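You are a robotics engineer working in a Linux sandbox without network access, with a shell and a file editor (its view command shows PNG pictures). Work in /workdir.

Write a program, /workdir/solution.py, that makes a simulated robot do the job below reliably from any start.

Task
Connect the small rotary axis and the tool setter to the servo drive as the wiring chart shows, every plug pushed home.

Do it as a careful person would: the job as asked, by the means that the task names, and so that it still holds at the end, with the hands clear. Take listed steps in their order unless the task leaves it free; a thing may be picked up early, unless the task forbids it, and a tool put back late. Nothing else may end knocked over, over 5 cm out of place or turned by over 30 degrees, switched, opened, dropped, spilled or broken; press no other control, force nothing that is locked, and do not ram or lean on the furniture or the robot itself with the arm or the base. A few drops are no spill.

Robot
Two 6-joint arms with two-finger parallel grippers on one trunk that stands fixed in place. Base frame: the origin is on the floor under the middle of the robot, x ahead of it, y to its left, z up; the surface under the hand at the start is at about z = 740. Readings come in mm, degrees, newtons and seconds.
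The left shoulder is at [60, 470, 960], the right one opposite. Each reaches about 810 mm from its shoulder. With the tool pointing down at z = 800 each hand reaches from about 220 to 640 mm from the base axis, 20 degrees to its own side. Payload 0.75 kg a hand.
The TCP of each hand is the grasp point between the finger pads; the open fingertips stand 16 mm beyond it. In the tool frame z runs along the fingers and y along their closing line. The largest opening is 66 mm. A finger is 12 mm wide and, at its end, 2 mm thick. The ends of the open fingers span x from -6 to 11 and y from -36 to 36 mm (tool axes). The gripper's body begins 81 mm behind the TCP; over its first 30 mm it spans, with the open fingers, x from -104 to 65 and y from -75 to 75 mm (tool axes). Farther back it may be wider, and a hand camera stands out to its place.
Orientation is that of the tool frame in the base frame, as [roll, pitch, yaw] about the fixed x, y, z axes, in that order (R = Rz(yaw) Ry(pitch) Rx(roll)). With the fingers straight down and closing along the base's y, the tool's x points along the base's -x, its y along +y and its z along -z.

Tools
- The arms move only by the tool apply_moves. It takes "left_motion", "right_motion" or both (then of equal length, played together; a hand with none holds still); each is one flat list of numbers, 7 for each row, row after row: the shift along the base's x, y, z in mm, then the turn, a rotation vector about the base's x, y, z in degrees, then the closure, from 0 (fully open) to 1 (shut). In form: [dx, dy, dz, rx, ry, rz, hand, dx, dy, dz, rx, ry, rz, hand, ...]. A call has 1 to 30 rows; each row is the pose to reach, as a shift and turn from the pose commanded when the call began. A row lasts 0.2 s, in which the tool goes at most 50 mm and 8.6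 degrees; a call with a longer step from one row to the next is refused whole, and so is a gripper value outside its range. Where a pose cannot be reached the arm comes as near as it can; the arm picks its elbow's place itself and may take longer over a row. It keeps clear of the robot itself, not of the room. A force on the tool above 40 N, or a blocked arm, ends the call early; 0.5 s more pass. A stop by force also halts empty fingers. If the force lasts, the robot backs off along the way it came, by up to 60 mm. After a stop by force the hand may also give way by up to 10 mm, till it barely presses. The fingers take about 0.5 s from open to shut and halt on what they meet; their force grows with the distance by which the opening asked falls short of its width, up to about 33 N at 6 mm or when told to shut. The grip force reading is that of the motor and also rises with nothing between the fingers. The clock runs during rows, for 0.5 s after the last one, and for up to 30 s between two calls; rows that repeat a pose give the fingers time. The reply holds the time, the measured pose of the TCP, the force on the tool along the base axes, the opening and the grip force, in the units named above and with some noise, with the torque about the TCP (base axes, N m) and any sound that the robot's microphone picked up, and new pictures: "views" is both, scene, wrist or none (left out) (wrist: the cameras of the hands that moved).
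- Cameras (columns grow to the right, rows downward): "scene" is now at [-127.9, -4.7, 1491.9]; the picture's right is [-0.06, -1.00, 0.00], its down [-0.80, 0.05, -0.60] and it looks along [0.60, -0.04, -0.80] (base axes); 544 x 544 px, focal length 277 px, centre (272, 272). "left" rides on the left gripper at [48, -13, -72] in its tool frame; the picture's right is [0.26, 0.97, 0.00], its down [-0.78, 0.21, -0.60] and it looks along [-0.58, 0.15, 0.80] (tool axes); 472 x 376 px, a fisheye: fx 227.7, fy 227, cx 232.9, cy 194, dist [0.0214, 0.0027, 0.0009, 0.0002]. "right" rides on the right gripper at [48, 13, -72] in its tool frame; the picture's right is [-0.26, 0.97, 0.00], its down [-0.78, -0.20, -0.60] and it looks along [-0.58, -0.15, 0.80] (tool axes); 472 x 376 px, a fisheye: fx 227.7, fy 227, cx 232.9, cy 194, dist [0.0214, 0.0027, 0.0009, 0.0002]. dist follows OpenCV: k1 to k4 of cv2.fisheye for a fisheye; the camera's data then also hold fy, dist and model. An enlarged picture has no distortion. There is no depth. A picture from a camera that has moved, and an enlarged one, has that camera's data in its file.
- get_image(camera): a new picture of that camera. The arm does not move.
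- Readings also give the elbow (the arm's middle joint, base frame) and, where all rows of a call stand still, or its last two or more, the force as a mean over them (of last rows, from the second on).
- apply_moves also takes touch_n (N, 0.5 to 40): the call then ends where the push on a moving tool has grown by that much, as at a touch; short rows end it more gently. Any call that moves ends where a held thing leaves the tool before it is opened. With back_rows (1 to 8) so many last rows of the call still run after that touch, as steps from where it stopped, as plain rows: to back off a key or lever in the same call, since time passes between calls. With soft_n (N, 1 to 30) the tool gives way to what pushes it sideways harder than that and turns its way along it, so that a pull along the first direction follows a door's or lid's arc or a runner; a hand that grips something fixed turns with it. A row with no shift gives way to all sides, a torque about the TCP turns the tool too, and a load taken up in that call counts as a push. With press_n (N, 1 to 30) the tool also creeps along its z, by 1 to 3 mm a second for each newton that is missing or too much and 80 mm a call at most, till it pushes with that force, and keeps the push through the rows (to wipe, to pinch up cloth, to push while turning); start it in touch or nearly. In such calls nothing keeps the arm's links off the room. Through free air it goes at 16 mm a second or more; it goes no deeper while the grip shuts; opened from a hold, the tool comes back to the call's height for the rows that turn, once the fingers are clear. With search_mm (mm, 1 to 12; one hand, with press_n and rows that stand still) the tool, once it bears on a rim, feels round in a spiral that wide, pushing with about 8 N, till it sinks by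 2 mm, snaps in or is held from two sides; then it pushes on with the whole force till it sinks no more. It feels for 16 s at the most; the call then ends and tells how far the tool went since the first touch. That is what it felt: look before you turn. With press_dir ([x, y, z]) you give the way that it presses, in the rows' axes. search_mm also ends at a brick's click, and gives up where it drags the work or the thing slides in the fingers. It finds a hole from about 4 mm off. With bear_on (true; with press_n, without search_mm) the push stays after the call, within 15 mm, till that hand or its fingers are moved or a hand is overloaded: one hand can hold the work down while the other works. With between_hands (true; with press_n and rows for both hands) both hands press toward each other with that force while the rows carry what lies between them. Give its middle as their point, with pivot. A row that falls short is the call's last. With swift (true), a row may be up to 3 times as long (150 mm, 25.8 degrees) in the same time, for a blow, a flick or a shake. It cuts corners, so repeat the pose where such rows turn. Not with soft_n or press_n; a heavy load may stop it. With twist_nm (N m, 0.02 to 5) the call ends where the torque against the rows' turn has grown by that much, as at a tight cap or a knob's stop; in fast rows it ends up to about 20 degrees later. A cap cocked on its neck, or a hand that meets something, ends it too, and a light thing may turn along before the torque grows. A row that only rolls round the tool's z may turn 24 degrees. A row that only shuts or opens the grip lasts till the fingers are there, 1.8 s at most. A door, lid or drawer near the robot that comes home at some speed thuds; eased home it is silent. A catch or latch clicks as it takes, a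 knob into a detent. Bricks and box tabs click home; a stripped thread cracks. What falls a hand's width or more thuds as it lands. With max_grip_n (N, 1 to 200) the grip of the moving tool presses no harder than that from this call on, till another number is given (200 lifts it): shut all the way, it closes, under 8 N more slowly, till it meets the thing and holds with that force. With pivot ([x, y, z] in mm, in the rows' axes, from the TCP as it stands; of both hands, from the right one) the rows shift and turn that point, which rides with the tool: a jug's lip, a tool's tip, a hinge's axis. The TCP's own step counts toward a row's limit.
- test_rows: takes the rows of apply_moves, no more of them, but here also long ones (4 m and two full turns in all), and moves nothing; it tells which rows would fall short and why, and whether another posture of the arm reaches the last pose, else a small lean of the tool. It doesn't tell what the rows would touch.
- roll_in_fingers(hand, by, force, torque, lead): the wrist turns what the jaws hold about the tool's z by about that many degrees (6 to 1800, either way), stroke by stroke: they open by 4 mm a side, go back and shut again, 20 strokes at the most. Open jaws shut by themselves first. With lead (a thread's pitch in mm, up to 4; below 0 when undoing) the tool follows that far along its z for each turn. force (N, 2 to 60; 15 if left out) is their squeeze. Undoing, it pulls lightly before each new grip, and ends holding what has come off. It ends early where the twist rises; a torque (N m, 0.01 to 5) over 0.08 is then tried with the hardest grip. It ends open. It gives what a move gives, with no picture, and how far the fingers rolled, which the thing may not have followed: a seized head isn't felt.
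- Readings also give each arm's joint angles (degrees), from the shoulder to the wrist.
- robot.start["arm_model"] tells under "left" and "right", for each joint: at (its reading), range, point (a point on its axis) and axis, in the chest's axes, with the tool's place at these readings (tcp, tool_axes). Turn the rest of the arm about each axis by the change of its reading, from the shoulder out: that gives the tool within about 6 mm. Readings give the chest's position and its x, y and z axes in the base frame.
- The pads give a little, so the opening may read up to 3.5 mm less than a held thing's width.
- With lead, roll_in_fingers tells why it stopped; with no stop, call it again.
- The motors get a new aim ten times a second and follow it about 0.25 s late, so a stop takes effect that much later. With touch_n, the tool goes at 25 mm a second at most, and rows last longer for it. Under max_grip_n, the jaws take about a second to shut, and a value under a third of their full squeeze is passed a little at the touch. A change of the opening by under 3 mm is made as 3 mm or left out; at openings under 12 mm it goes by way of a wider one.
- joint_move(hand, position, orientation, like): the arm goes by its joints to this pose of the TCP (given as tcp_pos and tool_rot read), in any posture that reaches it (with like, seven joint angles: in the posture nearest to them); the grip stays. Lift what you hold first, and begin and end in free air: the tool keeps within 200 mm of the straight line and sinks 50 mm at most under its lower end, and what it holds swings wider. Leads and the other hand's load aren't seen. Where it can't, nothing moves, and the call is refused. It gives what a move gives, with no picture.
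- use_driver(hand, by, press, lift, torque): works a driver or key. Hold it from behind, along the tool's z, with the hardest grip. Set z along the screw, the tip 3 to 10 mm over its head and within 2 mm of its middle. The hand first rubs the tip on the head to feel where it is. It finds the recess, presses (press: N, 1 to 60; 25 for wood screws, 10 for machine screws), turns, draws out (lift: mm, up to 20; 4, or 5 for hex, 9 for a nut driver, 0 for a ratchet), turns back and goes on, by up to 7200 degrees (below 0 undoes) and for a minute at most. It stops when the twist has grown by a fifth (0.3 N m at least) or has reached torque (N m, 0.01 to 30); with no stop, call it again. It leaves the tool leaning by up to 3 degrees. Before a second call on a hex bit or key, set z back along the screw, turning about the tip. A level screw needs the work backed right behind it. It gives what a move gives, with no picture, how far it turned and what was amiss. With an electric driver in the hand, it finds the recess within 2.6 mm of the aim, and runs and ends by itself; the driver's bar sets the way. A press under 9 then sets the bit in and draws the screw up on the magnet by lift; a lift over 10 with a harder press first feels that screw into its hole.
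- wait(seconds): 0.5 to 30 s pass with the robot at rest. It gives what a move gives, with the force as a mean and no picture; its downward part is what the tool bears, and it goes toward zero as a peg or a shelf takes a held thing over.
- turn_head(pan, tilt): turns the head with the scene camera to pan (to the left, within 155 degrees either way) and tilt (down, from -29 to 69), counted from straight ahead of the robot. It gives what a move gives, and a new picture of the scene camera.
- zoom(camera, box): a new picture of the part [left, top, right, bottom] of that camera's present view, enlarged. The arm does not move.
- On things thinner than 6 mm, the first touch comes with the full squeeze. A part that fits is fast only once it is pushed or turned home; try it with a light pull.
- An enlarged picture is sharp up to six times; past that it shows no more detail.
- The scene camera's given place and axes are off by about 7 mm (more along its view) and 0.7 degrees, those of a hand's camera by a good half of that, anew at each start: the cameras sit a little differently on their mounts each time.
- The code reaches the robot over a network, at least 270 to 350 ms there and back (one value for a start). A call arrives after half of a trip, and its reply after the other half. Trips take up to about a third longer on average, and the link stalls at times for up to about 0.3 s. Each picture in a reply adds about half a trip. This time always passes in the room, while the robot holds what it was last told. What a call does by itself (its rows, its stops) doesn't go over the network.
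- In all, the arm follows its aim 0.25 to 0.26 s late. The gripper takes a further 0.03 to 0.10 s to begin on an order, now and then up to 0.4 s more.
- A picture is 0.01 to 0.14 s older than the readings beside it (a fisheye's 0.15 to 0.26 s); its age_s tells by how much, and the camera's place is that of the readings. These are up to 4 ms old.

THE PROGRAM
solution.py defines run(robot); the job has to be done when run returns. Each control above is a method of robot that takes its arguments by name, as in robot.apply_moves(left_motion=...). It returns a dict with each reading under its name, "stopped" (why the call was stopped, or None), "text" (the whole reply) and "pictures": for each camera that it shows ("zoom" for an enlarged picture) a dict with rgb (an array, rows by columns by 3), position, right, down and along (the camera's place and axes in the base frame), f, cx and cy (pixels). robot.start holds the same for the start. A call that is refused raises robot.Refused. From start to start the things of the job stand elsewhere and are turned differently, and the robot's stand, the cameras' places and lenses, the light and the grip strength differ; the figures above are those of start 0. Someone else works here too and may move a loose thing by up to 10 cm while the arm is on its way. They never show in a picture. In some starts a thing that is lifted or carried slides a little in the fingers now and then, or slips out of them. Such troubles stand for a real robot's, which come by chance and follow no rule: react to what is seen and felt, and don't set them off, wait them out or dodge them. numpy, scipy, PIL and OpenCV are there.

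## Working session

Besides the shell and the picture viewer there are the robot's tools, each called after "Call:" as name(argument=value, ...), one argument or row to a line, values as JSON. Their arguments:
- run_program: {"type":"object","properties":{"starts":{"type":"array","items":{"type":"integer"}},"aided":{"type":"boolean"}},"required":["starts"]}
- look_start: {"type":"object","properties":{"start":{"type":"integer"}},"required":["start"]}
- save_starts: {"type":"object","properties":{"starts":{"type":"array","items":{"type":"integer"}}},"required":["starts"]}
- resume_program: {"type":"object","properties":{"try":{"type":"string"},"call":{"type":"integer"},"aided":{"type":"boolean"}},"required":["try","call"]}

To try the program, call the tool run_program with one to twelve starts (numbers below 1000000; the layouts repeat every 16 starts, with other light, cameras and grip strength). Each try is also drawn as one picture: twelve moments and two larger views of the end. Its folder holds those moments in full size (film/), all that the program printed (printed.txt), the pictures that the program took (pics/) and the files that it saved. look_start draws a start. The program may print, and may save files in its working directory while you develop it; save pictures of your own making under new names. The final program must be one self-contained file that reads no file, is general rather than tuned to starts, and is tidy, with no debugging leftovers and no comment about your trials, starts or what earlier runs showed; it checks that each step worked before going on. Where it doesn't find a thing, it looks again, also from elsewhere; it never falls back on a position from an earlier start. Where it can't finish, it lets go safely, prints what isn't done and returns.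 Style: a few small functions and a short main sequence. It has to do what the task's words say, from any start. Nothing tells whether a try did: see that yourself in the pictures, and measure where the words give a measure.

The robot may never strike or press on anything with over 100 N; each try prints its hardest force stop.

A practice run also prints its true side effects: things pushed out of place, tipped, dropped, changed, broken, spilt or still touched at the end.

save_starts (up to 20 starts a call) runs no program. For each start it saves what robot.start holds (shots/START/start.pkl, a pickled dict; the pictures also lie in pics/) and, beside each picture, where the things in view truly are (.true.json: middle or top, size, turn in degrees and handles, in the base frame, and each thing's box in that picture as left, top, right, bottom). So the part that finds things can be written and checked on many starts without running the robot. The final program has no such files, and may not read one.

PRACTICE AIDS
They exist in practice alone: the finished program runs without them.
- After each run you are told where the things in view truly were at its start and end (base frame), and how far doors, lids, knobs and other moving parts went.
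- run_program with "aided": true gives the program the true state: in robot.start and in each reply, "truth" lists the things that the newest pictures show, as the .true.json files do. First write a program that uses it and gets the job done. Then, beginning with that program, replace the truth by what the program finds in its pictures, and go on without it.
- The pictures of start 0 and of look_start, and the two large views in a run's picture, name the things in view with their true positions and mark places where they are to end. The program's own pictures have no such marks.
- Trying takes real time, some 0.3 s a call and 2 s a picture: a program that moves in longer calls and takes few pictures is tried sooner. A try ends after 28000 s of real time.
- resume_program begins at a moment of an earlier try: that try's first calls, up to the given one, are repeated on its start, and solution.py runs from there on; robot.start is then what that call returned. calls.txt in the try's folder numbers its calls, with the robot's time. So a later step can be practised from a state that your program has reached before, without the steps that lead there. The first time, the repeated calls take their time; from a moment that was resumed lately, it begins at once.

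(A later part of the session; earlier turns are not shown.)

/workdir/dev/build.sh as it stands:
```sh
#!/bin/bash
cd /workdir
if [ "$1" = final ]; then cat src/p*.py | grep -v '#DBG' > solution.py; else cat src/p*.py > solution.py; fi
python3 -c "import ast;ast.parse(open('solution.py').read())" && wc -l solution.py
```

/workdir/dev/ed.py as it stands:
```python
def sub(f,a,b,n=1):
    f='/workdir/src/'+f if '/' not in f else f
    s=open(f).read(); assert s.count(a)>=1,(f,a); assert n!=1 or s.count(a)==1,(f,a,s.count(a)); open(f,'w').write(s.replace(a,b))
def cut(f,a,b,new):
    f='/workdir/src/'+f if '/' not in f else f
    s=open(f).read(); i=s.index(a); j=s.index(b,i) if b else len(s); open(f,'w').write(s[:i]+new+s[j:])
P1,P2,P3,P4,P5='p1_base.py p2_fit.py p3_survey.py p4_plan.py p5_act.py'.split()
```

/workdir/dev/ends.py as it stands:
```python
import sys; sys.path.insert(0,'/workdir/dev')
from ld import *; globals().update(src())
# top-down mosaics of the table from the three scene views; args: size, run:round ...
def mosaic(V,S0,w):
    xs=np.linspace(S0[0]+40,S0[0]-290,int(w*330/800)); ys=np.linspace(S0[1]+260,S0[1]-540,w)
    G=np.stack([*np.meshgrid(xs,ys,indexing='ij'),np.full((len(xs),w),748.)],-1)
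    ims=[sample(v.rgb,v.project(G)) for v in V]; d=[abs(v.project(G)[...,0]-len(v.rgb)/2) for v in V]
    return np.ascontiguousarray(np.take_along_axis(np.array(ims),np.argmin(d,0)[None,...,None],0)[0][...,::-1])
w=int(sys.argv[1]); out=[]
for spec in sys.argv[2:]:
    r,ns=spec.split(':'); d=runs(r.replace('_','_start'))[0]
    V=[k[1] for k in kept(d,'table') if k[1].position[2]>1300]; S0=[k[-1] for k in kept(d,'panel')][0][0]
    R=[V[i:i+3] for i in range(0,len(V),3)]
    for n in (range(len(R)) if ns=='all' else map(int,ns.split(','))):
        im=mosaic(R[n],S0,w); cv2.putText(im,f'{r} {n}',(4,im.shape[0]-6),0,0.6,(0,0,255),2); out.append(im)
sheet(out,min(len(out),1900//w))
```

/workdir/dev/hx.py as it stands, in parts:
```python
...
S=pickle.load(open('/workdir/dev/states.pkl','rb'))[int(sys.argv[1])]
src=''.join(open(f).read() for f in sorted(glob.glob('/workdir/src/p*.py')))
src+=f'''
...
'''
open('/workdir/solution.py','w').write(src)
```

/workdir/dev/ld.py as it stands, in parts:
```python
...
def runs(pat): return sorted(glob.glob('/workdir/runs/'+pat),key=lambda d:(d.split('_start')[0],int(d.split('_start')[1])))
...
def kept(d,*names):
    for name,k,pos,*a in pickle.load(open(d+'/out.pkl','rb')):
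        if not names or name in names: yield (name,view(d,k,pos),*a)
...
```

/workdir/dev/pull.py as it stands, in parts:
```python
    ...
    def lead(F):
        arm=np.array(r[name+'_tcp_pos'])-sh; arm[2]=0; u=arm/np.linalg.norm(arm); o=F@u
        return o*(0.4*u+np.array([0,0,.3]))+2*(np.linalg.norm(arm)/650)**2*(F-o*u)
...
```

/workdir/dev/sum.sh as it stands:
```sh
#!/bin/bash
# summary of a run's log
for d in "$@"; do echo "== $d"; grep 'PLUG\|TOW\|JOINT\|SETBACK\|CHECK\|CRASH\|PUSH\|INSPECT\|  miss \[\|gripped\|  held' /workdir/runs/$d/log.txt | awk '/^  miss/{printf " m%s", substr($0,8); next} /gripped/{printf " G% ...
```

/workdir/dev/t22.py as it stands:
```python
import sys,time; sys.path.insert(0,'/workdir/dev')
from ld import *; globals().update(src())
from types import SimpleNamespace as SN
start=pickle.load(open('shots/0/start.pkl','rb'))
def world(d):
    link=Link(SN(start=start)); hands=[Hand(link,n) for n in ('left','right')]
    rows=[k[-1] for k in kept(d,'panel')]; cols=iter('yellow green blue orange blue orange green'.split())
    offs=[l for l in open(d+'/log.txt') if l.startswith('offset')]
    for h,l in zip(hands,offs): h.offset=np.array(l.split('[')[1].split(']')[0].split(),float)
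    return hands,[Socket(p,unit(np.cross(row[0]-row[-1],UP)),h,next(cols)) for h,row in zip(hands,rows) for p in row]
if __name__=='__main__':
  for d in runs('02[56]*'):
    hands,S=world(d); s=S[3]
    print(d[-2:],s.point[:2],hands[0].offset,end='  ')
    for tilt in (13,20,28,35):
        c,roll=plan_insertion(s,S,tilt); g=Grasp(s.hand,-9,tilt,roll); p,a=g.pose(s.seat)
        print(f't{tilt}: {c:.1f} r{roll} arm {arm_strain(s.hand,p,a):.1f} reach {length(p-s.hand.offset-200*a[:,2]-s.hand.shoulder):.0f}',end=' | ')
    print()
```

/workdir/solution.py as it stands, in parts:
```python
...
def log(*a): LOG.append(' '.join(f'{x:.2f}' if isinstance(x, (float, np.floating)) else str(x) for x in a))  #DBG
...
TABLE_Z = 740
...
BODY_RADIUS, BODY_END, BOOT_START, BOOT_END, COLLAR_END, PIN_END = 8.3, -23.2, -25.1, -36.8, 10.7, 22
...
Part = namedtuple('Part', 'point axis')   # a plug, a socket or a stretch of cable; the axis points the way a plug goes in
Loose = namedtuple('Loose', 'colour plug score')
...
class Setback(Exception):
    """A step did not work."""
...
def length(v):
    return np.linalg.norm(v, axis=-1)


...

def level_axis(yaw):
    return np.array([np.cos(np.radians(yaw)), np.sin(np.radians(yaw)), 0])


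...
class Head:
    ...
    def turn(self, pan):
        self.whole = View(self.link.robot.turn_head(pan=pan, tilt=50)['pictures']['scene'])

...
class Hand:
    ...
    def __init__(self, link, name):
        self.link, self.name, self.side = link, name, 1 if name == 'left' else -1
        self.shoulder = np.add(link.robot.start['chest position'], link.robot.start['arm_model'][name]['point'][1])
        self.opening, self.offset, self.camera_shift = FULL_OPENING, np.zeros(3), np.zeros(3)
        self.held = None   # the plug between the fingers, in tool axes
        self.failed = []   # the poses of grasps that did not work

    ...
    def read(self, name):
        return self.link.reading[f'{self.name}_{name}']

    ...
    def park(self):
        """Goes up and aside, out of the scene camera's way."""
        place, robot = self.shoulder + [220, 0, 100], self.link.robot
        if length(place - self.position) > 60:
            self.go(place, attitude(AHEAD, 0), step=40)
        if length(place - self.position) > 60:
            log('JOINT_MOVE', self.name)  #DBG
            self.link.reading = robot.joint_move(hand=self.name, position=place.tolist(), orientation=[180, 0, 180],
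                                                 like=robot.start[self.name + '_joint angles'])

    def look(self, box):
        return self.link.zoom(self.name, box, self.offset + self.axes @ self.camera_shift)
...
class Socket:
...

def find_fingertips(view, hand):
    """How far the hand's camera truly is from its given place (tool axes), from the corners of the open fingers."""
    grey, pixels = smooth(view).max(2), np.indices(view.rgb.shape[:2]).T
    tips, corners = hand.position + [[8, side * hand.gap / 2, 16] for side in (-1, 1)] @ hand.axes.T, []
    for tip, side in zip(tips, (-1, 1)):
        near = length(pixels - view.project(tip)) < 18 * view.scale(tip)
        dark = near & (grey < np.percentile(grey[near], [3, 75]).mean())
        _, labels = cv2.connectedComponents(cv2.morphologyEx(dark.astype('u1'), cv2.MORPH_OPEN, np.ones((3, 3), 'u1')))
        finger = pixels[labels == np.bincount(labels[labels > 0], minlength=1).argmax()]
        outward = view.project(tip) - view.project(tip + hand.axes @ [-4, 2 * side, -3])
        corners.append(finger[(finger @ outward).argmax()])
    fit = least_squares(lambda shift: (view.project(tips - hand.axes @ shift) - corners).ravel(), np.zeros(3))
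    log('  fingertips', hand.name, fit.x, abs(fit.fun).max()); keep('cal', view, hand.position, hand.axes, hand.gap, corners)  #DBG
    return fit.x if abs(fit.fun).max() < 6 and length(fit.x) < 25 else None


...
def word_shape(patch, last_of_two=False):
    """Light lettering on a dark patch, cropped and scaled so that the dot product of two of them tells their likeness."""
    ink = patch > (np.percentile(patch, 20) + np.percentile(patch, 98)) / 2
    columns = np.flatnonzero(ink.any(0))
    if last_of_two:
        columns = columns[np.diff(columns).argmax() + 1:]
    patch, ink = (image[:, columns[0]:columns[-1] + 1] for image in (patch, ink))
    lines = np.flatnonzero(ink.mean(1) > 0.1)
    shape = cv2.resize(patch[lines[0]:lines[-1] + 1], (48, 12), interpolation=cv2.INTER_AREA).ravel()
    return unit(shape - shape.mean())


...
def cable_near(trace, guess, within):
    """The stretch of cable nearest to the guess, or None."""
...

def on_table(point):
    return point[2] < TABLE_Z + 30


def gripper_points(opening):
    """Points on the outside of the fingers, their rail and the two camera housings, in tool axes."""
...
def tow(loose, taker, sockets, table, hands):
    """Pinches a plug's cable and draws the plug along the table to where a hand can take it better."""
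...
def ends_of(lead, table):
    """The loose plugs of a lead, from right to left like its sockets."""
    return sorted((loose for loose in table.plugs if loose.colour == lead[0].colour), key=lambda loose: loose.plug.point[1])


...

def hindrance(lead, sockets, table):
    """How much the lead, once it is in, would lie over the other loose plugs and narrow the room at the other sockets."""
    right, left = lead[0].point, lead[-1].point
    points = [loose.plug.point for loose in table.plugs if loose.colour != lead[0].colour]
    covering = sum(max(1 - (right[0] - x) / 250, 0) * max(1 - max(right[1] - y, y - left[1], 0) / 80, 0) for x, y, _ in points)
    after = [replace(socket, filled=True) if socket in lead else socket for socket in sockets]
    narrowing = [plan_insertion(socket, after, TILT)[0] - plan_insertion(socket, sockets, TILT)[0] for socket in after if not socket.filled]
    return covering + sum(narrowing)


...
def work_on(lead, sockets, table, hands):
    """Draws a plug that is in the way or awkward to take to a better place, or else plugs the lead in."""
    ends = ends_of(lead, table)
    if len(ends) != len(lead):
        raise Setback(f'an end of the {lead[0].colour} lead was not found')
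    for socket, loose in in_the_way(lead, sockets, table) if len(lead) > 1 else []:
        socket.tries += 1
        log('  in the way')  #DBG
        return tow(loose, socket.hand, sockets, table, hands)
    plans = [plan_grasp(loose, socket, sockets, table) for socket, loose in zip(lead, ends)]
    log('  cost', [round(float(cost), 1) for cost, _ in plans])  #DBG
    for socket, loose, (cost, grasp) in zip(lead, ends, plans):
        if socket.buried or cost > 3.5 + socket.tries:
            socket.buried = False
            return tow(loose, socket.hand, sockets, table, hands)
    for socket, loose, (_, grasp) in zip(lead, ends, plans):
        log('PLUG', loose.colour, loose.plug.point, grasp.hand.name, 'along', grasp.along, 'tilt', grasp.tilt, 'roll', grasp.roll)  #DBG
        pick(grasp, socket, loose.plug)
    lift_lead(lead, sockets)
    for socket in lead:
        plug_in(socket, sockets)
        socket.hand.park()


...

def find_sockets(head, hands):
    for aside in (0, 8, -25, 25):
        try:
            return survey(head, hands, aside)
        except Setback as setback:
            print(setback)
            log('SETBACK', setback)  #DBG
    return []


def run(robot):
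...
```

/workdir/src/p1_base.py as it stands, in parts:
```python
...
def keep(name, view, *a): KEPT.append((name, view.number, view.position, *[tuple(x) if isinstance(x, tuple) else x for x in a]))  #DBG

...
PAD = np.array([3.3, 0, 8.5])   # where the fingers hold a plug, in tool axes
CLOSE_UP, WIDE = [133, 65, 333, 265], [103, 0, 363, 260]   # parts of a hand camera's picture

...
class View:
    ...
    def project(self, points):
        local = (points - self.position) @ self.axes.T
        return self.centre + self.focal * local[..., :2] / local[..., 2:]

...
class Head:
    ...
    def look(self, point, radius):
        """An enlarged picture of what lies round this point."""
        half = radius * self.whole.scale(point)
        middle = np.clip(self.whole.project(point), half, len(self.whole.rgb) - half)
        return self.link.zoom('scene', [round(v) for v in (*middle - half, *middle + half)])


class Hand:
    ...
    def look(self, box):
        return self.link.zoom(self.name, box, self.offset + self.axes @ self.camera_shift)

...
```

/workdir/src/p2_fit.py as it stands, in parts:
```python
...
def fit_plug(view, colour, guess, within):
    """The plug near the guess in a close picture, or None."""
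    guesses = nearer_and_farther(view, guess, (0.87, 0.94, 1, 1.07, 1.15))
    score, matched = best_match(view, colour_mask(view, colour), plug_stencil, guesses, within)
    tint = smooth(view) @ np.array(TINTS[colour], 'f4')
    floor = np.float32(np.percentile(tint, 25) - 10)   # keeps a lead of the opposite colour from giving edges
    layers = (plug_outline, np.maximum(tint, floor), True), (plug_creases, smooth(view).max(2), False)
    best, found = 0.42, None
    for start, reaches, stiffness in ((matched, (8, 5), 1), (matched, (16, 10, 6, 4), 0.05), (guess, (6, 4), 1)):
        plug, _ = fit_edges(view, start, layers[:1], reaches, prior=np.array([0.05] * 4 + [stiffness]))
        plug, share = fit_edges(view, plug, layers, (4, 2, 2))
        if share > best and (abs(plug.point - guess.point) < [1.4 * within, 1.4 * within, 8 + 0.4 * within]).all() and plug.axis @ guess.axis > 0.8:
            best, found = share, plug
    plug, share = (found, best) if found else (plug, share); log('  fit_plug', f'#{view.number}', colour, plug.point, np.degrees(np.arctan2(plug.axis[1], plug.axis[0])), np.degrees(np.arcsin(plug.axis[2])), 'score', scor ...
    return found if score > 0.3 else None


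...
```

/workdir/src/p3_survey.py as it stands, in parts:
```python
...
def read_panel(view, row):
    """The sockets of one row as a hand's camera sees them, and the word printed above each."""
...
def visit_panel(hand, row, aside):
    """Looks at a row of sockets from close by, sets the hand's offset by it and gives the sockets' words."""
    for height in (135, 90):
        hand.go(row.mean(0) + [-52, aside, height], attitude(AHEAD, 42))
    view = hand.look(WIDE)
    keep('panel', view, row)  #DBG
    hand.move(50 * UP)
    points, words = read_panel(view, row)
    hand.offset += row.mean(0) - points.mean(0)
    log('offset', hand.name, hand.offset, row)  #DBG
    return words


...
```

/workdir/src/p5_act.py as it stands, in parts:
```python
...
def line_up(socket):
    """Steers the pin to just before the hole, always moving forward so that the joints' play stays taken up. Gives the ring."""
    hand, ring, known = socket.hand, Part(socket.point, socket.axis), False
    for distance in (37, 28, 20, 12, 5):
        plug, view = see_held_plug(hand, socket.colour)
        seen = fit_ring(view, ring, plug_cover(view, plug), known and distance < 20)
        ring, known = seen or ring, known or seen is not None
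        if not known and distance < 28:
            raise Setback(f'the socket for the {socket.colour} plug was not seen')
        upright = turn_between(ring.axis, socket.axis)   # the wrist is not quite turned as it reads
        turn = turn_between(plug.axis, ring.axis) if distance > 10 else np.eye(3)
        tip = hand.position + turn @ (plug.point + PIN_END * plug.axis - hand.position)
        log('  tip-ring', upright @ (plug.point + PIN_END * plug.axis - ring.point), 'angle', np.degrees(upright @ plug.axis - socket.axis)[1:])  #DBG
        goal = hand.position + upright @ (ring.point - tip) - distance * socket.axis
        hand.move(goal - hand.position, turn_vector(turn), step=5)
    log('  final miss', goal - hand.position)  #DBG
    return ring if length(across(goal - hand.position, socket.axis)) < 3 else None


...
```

View /workdir/dev/a.png

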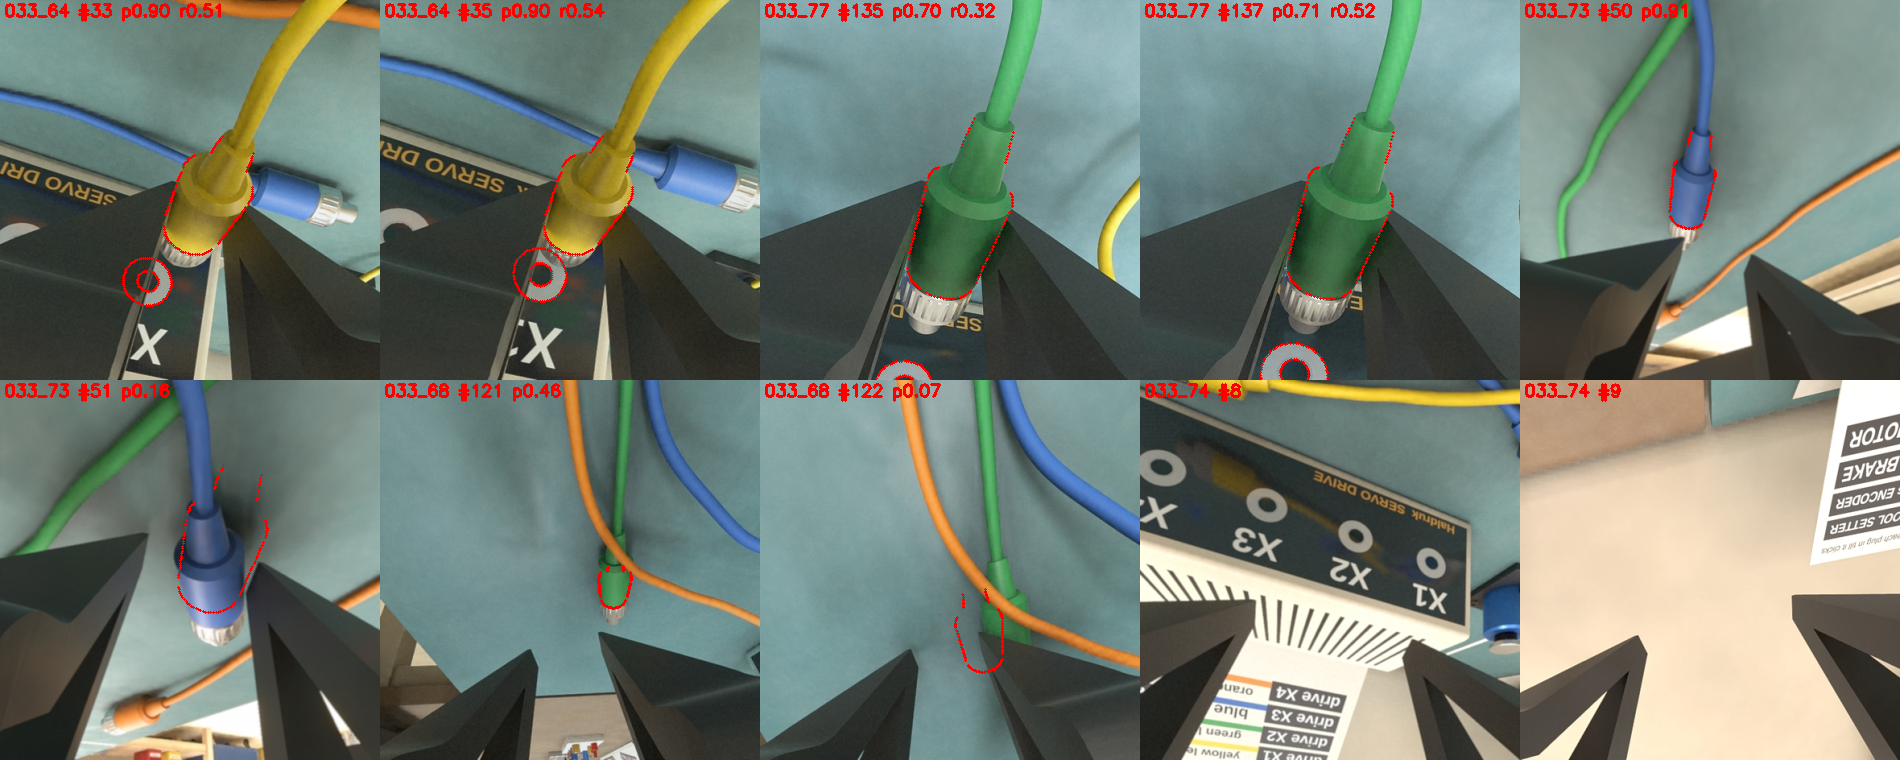

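```bash
cd /workdir; cat > dev/t48.py <<'E'
import sys; sys.path.insert(0,'/workdir/dev')
from t22 import *
M={4:[],3:[]}
for d in sum([runs(p) for p in sys.argv[1:]],[]):
    for _,v,row in kept(d,'panel'):
        try: pts,_=read_panel(v,row)
        except Exception as e: print(d,e); continue
        w=14 if len(row)==4 else 25
        a=v.project(np.array([pts[0]+[0,w,25],pts[-1]+[0,-w,25],pts[0]+[0,11,0],pts[-1]+[0,-11,0]]))/len(v.rgb)
        M[len(row)].append((a[:,0].min(),1-a[:,0].max(),a[:,1].min(),1-a[:,1].max()))
for k in M: print(k,len(v.rgb),(np.percentile(M[k],[0,10,50,90,100],axis=0).T*100).round().tolist())
E
python3 dev/t48.py '030*' '031*' '033*'
```

```text
4 472 [[-7.0, 2.0, 11.0, 20.0, 26.0], [4.0, 10.0, 17.0, 22.0, 26.0], [20.0, 26.0, 36.0, 40.0, 44.0], [30.0, 32.0, 37.0, 40.0, 42.0]]
3 472 [[7.0, 12.0, 18.0, 26.0, 28.0], [8.0, 15.0, 22.0, 30.0, 36.0], [29.0, 33.0, 41.0, 45.0, 48.0], [34.0, 35.0, 37.0, 42.0, 45.0]]
```

```bash
cd /workdir; python3 - <<'E'
import sys; sys.path.insert(0,'dev')
from ed import *
sub(P1,"CLOSE_UP, WIDE = [133, 65, 333, 265], [103, 0, 363, 260]   #","CLOSE_UP, WIDE, WIDEST = [133, 65, 333, 265], [103, 0, 363, 260], [83, 0, 383, 300]   #")
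sub(P3,"    view = hand.look(WIDE)\n    keep('panel'","    view = hand.look(WIDEST)\n    keep('panel'")
sub(P5,"if not known and distance < 28:","if not known and distance < 20:")
sub(P2,"""        if share > best and (abs(plug.point - guess.point) < [1.4 * within, 1.4 * within, 8 + 0.4 * within]).all() and plug.axis @ guess.axis > 0.8:
""","""        near = (abs(plug.point - guess.point) < [1.4 * within, 1.4 * within, 8 + 0.4 * within]).all()
        if share > best and near and plug.axis @ guess.axis > 0.8 and abs(plug.axis[2] - guess.axis[2]) < 0.37:
""")
E
dev/build.sh; python3 - <<'E'
import sys,glob,pickle,numpy as np
R=[]
for d in sorted(sum([glob.glob('/workdir/runs/'+p) for p in ('027*','030*','031*','033*')],[])):
    for k in pickle.load(open(d+'/out.pkl','rb')):
        if k[0]=='plug' and k[7]>0.42 and abs(k[6][1][2]-k[4][1][2])>0.2: print(d[-11:],k[1],k[5],round(k[6][1][2]-k[4][1][2],2),round(k[7],2))
E
dev/sum.sh 033_start64 033_start70 033_start77 033_start79 033_start74 | grep -v "^ PUSH.*True st" | cut -c1-130 | grep -v "^PLUG"
```

```text
1248 solution.py
030_start52 106 35 -0.2 0.86
030_start53 26 20 -0.22 0.78
030_start57 173 35 -0.3 0.45
030_start59 113 10 0.4 0.64
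030_start63 137 10 0.21 0.5
030_start63 138 10 -0.22 0.73
031_start56 169 10 0.58 0.72
033_start68 121 35 -0.48 0.46
033_start77 120 35 -0.25 0.79
== 033_start64

 PUSH yellow left False st0 h(-10,30,11 r0) h(-10,31,11 r0)
SETBACK the socket for the yellow plug was not seen
TOW orange [ 482.8 -237.4 748.3] right at [ 480.5 -193.5 742. ] 99.04 tilt 0 roll -24 by [-75 32 0] 0.00
TOW orange [ 411.7 -210.1 748.3] right at [ 406.1 -166.5 742. ] -78.46 tilt 0 roll 0 by [-50 32 0] 0.00
TOW blue [471. 147.4 748.3] right at [ 457.1 -101.4 742. ] 70.07 tilt 15 roll -12 by [-75 -96 0] 0.00
SETBACK the right hand did not get a grip
TOW blue [473.5 147.6 748.3] left at [471.7 62. 742. ] -98.32 tilt 0 roll 18 by [-125 -96 0] -25.00
TOW blue [430. -8.7 748.3] right at [421.9 -66. 742. ] 72.38 tilt 30 roll 0 by [-50 32 0] 0.00

== 033_start70

TOW yellow [480.1 90.9 748.3] left at [465.5 132.3 742. ] -67.02 tilt 15 roll 24 by [-75 0 0] -25.00
TOW yellow [399.9 79.1 748.3] left at [392. 233.3 742. ] -91.60 tilt 0 roll 0 by [-50 32 0] 0.00
TOW blue [ 461.1 -276.7 748.3] right at [ 455.8 -232.9 742. ] 104.42 tilt 0 roll -18 by [-75 0 0] 0.00
 PUSH orange left False st14 home=True 11.25

== 033_start77

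TOW orange [ 398.7 -141. 748.3] right at [397.6 -97. 742. ] -82.49 tilt 0 roll 12 by [-50 32 0] 0.00
TOW blue [370.2 258.2 748.3] left at [375. 187. 742.] 90.00 tilt 0 roll 0 by [-50 -96 0] 0.00
 PUSH orange right False st16 home=True 11.75 h(-10,24,9 r-10)
SETBACK the socket for the green plug was not seen

== 033_start79

TOW yellow [533.7 62.4 748.3] left at [539.7 106.2 742. ] -82.15 tilt 15 roll 30 by [-100 32 0] 0.00
TOW blue [ 526.8 -249.5 748.3] right at [ 523.3 -205.2 742. ] -75.62 tilt 15 roll 24 by [-75 0 0] 0.00
TOW green [501.4 -68.8 748.3] left at [496.4 -25.2 742. ] -78.30 tilt 30 roll 18 by [-75 0 0] 0.00
TOW green [442.7 -66.3 748.3] left at [433.2 19. 742. ] -79.66 tilt 30 roll 0 by [-50 32 0] 0.00

== 033_start74

SETBACK the labels of the sockets were not found on the chart
TOW yellow [488.5 98.2 748.3] left at [486.9 142.4 742. ] -78.03 tilt 0 roll 24 by [-75 32 0] 0.00
TOW blue [464.4 289.5 748.3] left at [451.9 204.7 742. ] 81.77 tilt 0 roll -12 by [ -75 -128 0] 0.00
 PUSH blue right False st0 h(-9,24,8 r0)
 PUSH orange left False st0 h(-7,24,10 r0)
```

```bash
cd /workdir; python3 - <<'E'
import sys; sys.path.insert(0,'dev')
from ed import *
sub(P2,"""        if share > best and near and plug.axis @ guess.axis > 0.8 and abs(plug.axis[2] - guess.axis[2]) < 0.37:
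""","""        propped = on_table(guess.point) and abs(plug.axis[2]) > 0.37
        if share > best and near and plug.axis @ guess.axis > 0.8 and not propped:
""")
sub(P4,"""def on_table(point):
    return point[2] < TABLE_Z + 30


""","")
sub(P1,"""def level_axis(yaw):""","""def on_table(point):
    return point[2] < TABLE_Z + 30


def level_axis(yaw):""")
sub(P3,"""    columns = np.flatnonzero(ink.any(0))
    if last_of_two:
        columns = columns[np.diff(columns).argmax() + 1:]
""","""    columns = np.flatnonzero(ink.any(0))
    if len(columns) < 5:
        raise Setback('a label was not legible')
    if last_of_two:
        columns = columns[np.diff(columns).argmax() + 1:]
""")
sub(P3,"lines = np.flatnonzero(ink.mean(1) > 0.1)","lines = np.flatnonzero(ink.mean(1) >= min(0.1, ink.mean()))")
sub(P5,'''def hindrance(lead, sockets, table):''','''def hidden_end(lead, sockets, table):
    """Where a plug must lie that does not show: beyond the stretch of its cable that is farthest from the lead's other end."""
    colour, trace = lead[0].colour, table.traces[lead[0].colour]
    known = [loose.plug for loose in ends_of(lead, table)] + [socket for socket in sockets if socket.colour == colour and socket.filled]
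    for tip in sorted(trace, key=lambda point: -length(point - (known + lead)[0].point)):
        stretch = cable_near(trace, Part(tip, tip - trace[length(trace - tip) < 25].mean(0)), 3)
        if stretch:
            return Loose(colour, Part(stretch.point - BOOT_END * stretch.axis, stretch.axis), 0)
    raise Setback(f'the {colour} lead was not found')


def hindrance(lead, sockets, table):''')
sub(P5,"""    if len(ends) != len(lead):
        raise Setback(f'an end of the {lead[0].colour} lead was not found')
""","""    if len(ends) < len(lead):
        loose = hidden_end(lead, sockets, table)
        log('  hidden end')  #DBG
        return tow(loose, min(lead, key=lambda socket: length(socket.point - loose.plug.point)).hand, sockets, table, hands)
""")
sub(P5,'"""Draws a plug that is in the way or awkward to take to a better place, or else plugs the lead in."""','"""Draws a plug that is out of sight, in the way or awkward to take to a better place, or else plugs the lead in."""')
sub(P1,"""            log('JOINT_MOVE', self.name)  #DBG
            self.link.reading = robot.joint_move(hand=self.name, position=place.tolist(), orientation=[180, 0, 180],
                                                 like=robot.start[self.name + '_joint angles'])
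""","""            log('JOINT_MOVE', self.name)  #DBG
            with suppress(robot.Refused):
                self.link.reading = robot.joint_move(hand=self.name, position=place.tolist(), orientation=[180, 0, 180],
                                                     like=robot.start[self.name + '_joint angles'])
""")
E
cat > dev/resume.py <<'E'
# builds a solution.py that carries on a run without a survey;  arg: 030_58
import sys; sys.path.insert(0,'/workdir/dev')
from t22 import *
d=runs(sys.argv[1].replace('_','_start'))[0]; hands,S=world(d)
sh={l.split()[1]:np.array(l.split('[')[1].split(']')[0].split(),float).tolist() for l in open(d+'/log.txt') if l.startswith('  fingertips')}
am={k:{'point':[list(map(float,p)) for p in v['point']]} for k,v in start['arm_model'].items() if k in ('left','right')}
s=''.join(open(f).read() for f in sorted(glob.glob('/workdir/src/p*.py')))+f'''
def find_sockets(head, hands):
    for h,o in zip(hands,{[h.offset.tolist() for h in hands]}): h.offset=np.array(o); h.camera_shift=np.array({sh}[h.name])
    head.turn(0)
    return [Socket(np.array(p),np.array(a),hands[k>3],c) for k,(p,a,c) in enumerate({[(s.point.tolist(),s.axis.tolist(),s.colour) for s in S]})]
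_run2=run
def run(robot):
    robot.start.setdefault('arm_model',{am}); robot.start.setdefault('chest position',{list(start['chest position'])})
    _run2(robot)
'''
open('/workdir/solution.py','w').write(s)
E
python3 dev/resume.py 030_58; grep -n "SETBACK\|^PUSH" runs/030_start58/log.txt | cut -c1-100 | head -12; grep -A8 "^PUSH blue left" runs/030_start58/log.txt | cut -c1-110; python3 dev/ends.py 470 030_58:2,3,4,5
```

```text
180:PUSH yellow left clicked False steps 23 travel 15.84 most 28.90 pin [10.2  2.3  0.9] lever 29.30
265:PUSH orange right clicked True steps 0 travel 15.21 most 1.80 pin [9.5 1.6 1.2] lever 33.63
300:PUSH orange left clicked True steps 0 travel 15.50 most 2.80 pin [9.1 0.7 0.7] lever 29.34
442:PUSH blue right clicked True steps 0 travel 14.80 most 1.60 pin [9.  2.1 1. ] lever 28.88
477:PUSH blue left clicked True steps 0 travel 15.09 most 2.90 pin [8.8 0.7 1. ] lever 29.70
495:SETBACK an end of the green lead was not found
508:SETBACK an end of the green lead was not found
521:SETBACK an end of the green lead was not found
534:SETBACK an end of the green lead was not found
547:SETBACK an end of the green lead was not found
560:SETBACK an end of the green lead was not found
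573:SETBACK an end of the green lead was not found
PUSH blue left clicked True steps 0 travel 15.09 most 2.90 pin [8.8 0.7 1. ] lever 29.70
    l t: 521.7 by [0. 0. 0.] [0. 0. 0.] p [474.7 140.2 796.3] F [-0.9  2.3  0.1] gap 29.40 0.00
    l t: 523.1 by [-20.   -0.9  61.2] [0. 0. 0.] p [457.1 138.2 844.8] F [ 4.3 -3.9 -1.3] gap 29.40 0.00
  fit_plug #128 blue [484.4 141.5 786.7] 0.49 0.37 score 0.90 share 0.88 
INSPECT blue left True 11.50
    l t: 527.1 by [-177.   331.7  215.4] [-1.7 20.7  0.5] p [ 282.4  467.  1077. ] F [ 0.6 -0.1 -1. ] gap 29.4
  sockets [ 85.8 -18.5  87.9  83.7  86.8  87.  -17.7] [-0.9 -0.  -0.9 -1.8 -0.9 -0.9 -0. ]
  loose green [279.  -24.8 748.3] -12 0.92
  rank green [1 2 1 0]
```

View /workdir/dev/a.png

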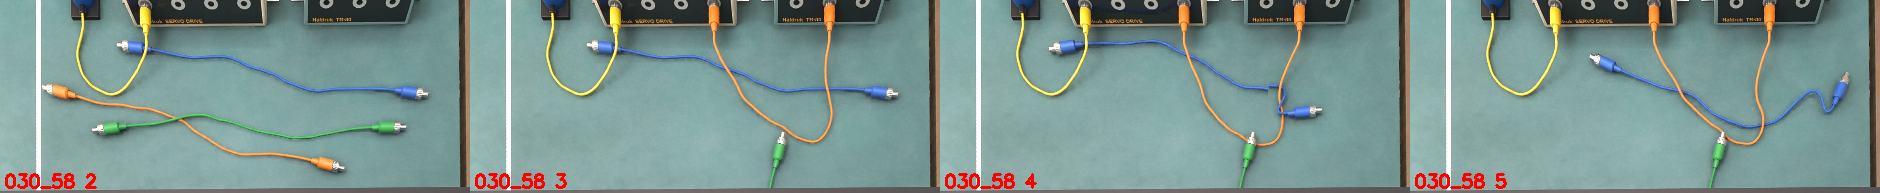

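```bash
cd /workdir; cat dev/build.sh; wc -l src/*.py; cat src/p1_base.py
```

```text
#!/bin/bash
cd /workdir
if [ "$1" = final ]; then cat src/p*.py | grep -v '#DBG' > solution.py; else cat src/p*.py > solution.py; fi
python3 -c "import ast;ast.parse(open('solution.py').read())" && wc -l solution.py
  239 src/p1_base.py
  221 src/p2_fit.py
  248 src/p3_survey.py
  135 src/p4_plan.py
  422 src/p5_act.py
 1265 total
"""Wires the rotary axis and the tool setter to the servo drive as the wiring chart shows.

Lengths are in mm, angles in degrees and forces in N.
"""
from collections import namedtuple
from contextlib import suppress
from dataclasses import dataclass, replace
from itertools import product

import cv2
import numpy as np
from scipy.optimize import least_squares, linear_sum_assignment
from scipy.spatial.distance import cdist
from scipy.spatial.transform import Rotation
import pickle, traceback  #DBG
np.set_printoptions(precision=1, suppress=True, linewidth=200)  #DBG
LOG, KEPT, ZOOMS = [], [], [0]  #DBG
def log(*a): LOG.append(' '.join(f'{x:.2f}' if isinstance(x, (float, np.floating)) else str(x) for x in a))  #DBG
def keep(name, view, *a): KEPT.append((name, view.number, view.position, *[tuple(x) if isinstance(x, tuple) else x for x in a]))  #DBG

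TABLE_Z = 740
# A plug is measured along its axis from where the coloured body meets the metal collar.
BODY_RADIUS, BODY_END, BOOT_START, BOOT_END, COLLAR_END, PIN_END = 8.3, -23.2, -25.1, -36.8, 10.7, 22
CABLE_RADIUS = 2.5
TABLE_MARGINS = 305, 110   # from the last socket to the table's near edge and to its right edge
SEATED = 11.7   # from the body of a plug that is home to the ring of its socket
RING_RADIUS, HOLE_RADIUS, SOCKET_PITCH, SOCKET_Z, BOX_TOP = 11.1, 4.8, 54, TABLE_Z + 46, TABLE_Z + 92
HUES = {'yellow': (36, 75, 0.44), 'green': (95, 150, 0.36), 'blue': (203, 245, 0.33), 'orange': (5, 36, 0.55)}   # from, to, least saturation
TINTS = {'yellow': (.5, .5, -1), 'green': (-.3, 1, -.7), 'blue': (0, -1, 1), 'orange': (1, -.6, -.4)}
AHEAD, LEFT, UP = np.eye(3)
FULL_OPENING, WRIST_TO_TCP, ARM_LINK = 66, 200, 303
BEAM_FRONT, BEAM_TOP = 183, 842   # the robot's own beam, with the room that the arms leave round it
MOST_TRIES, MOST_STEPS = 12, 40
TILT = 25   # how far the fingers lean back from upright, along a plug that they hold
PAD = np.array([3.3, 0, 8.5])   # where the fingers hold a plug, in tool axes
CLOSE_UP, WIDE, WIDEST = [133, 65, 333, 265], [103, 0, 363, 260], [83, 0, 383, 300]   # parts of a hand camera's picture

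Part = namedtuple('Part', 'point axis')   # a plug, a socket or a stretch of cable; the axis points the way a plug goes in
Loose = namedtuple('Loose', 'colour plug score')
Table = namedtuple('Table', 'plugs traces loops')


class Setback(Exception):
    """A step did not work."""


# ---------------------------------------------------------------- geometry

def unit(v):
    return v / np.linalg.norm(v, axis=-1, keepdims=True)


def length(v):
    return np.linalg.norm(v, axis=-1)


def across(v, axis):
    return v - np.multiply.outer(v @ axis, axis)


def on_table(point):
    return point[2] < TABLE_Z + 30


def level_axis(yaw):
    return np.array([np.cos(np.radians(yaw)), np.sin(np.radians(yaw)), 0])


def yaw_of(axis):
    return np.degrees(np.arctan2(axis[1], axis[0]))


def turn_between(a, b):
    """The smallest rotation that takes direction a to direction b."""
    normal = np.cross(a, b)
    return Rotation.from_rotvec(unit(normal + 1e-12) * np.arctan2(length(normal), a @ b)).as_matrix()


def turn_vector(matrix):
    return Rotation.from_matrix(matrix).as_rotvec(degrees=True)


def attitude(axis, tilt, roll=0):
    """Tool axes for fingers that point down, close across the axis, lean along it by tilt and round it by roll."""
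    side = unit(np.cross(UP, axis))
    lean = Rotation.from_euler('XY', [roll, 180 - tilt], degrees=True).as_matrix()
    return np.column_stack([axis, side, np.cross(axis, side)]) @ lean


# ---------------------------------------------------------------- cameras and hands

class View:
    """A picture with its camera, whose given place is corrected by a shift."""

    def __init__(self, picture, shift=0):
        self.rgb, self.focal = picture['rgb'], picture['f']
        self.position = np.array(picture['position']) + shift
        self.centre = np.array([picture['cx'], picture['cy']])
        self.axes = Rotation.from_matrix([picture['right'], picture['down'], picture['along']]).as_matrix()
        self.number = ZOOMS[0]  #DBG

    def project(self, points):
        local = (points - self.position) @ self.axes.T
        return self.centre + self.focal * local[..., :2] / local[..., 2:]

    def scale(self, point):
        """Pixels to the mm at this point."""
        return self.focal / ((point - self.position) @ self.axes[2])

    def at_scale(self, pixel, scale):
        return self.position + ((pixel - self.centre) @ self.axes[:2] + self.focal * self.axes[2]) / scale

    def at_height(self, pixel, z):
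        ray = self.at_scale(pixel, 1) - self.position
        return self.position + ray * (z - self.position[2]) / ray[..., 2:]


class Link:
    """Talks to the robot and keeps its newest readings."""

    def __init__(self, robot):
        self.robot, self.reading, self.clicked = robot, robot.start, False

    def listen(self, reply):
        self.clicked |= any(sound in reply['text'] for sound in ('snap', 'click'))
        return reply

    def zoom(self, camera, box, shift=0):
        ZOOMS[0] += 1  #DBG
        return View(self.listen(self.robot.zoom(camera=camera, box=box))['pictures']['zoom'], shift)

    def move(self, moves, step=30, **options):
        """Shifts the commanded pose of each hand along a line and turns it by a rotation vector."""
        count = max(max(length(shift) / step, length(turn) / 7) for shift, turn in moves.values())
        for hand, (shift, turn) in moves.items():
            rows = np.linspace(0, [*shift, *turn, 0], int(min(count, 29)) + 2)[1:]
            rows[:, 6] = 1 - hand.opening / FULL_OPENING
            options[hand.name + '_motion'] = rows.ravel().tolist()
        self.reading = self.listen(self.robot.apply_moves(**options))
        text = self.reading['text'].split('\n')  #DBG
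        for hand, (shift, turn) in moves.items(): log('   ', hand.name[0], text[0], 'by', np.array(shift, float), np.array(turn, float), 'p', hand.position, 'F', hand.force, 'gap', hand.gap, hand.read('gripper_force'), *[l[:90] for l in text if not l.startswith(('t:', 'left', 'right', 'chest', 'head', 'stops so'))])  #DBG


class Head:
    def __init__(self, link):
        self.link, self.whole = link, None
        self.plugs = []   # the loose plugs as they last lay

    def turn(self, pan):
        self.whole = View(self.link.robot.turn_head(pan=pan, tilt=50)['pictures']['scene'])

    def look(self, point, radius):
        """An enlarged picture of what lies round this point."""
        half = radius * self.whole.scale(point)
        middle = np.clip(self.whole.project(point), half, len(self.whole.rgb) - half)
        return self.link.zoom('scene', [round(v) for v in (*middle - half, *middle + half)])


class Hand:
    """An arm with its gripper and camera. Its offset brings its readings into line with the scene camera."""

    def __init__(self, link, name):
        self.link, self.name, self.side = link, name, 1 if name == 'left' else -1
        self.shoulder = np.add(link.robot.start['chest position'], link.robot.start['arm_model'][name]['point'][1])
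        self.opening, self.offset, self.camera_shift = FULL_OPENING, np.zeros(3), np.zeros(3)
        self.held = None   # the plug between the fingers, in tool axes
        self.failed = []   # the poses of grasps that did not work

    position = property(lambda self: self.read('tcp_pos') + self.offset)
    axes = property(lambda self: Rotation.from_euler('xyz', self.read('tool_rot'), degrees=True).as_matrix())
    force = property(lambda self: np.array(self.read('ft_force')))
    gap = property(lambda self: self.read('finger_gap'))

    def read(self, name):
        return self.link.reading[f'{self.name}_{name}']

    def move(self, shift, turn=(0, 0, 0), **options):
        self.link.move({self: (shift, turn)}, **options)

    def way_to(self, position, axes):
        return position - self.position, turn_vector(axes @ self.axes.T)

    def go(self, position, axes, **options):
        """Moves by as much as the measured pose is off this one."""
        self.move(*self.way_to(position, axes), **options)

    def open_to(self, opening):
        self.opening = opening
        self.move((0, 0, 0))

    def lead_for(self, force):
        """How far the command must lie beyond a level push: the arm gives far more round its first joint than along itself."""
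        arm = across(self.position - self.shoulder, UP)
        outward = force @ unit(arm)
        return outward * (0.4 * unit(arm) + 0.3 * UP) + 2 * (length(arm) / 650) ** 2 * (force - outward * unit(arm))

    def relax(self):
        """Takes back the level push that the command still holds."""
        for _ in range(3):
            if length(self.force[:2]) > 8:
                self.move(0.6 * self.lead_for(across(self.force, UP)))

    def park(self):
        """Goes up and aside, out of the scene camera's way."""
        place, robot = self.shoulder + [220, 0, 100], self.link.robot
        if length(place - self.position) > 60:
            self.go(place, attitude(AHEAD, 0), step=40)
        if length(place - self.position) > 60:
            log('JOINT_MOVE', self.name)  #DBG
            with suppress(robot.Refused):
                self.link.reading = robot.joint_move(hand=self.name, position=place.tolist(), orientation=[180, 0, 180],
                                                     like=robot.start[self.name + '_joint angles'])

    def look(self, box):
        return self.link.zoom(self.name, box, self.offset + self.axes @ self.camera_shift)

    def relative(self, part):
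        return Part((part.point - self.position) @ self.axes, part.axis @ self.axes)

    def absolute(self, part):
        return Part(self.position + self.axes @ part.point, self.axes @ part.axis)


@dataclass(eq=False)
class Socket:
    point: np.ndarray
    axis: np.ndarray
    hand: Hand
    colour: str
    filled: bool = False   # a plug may stand in it
    home: bool = False
    buried: bool = False   # its plug lies under another lead
    tries: int = 0

    @property
    def seat(self):
        return Part(self.point - SEATED * self.axis, self.axis)
```

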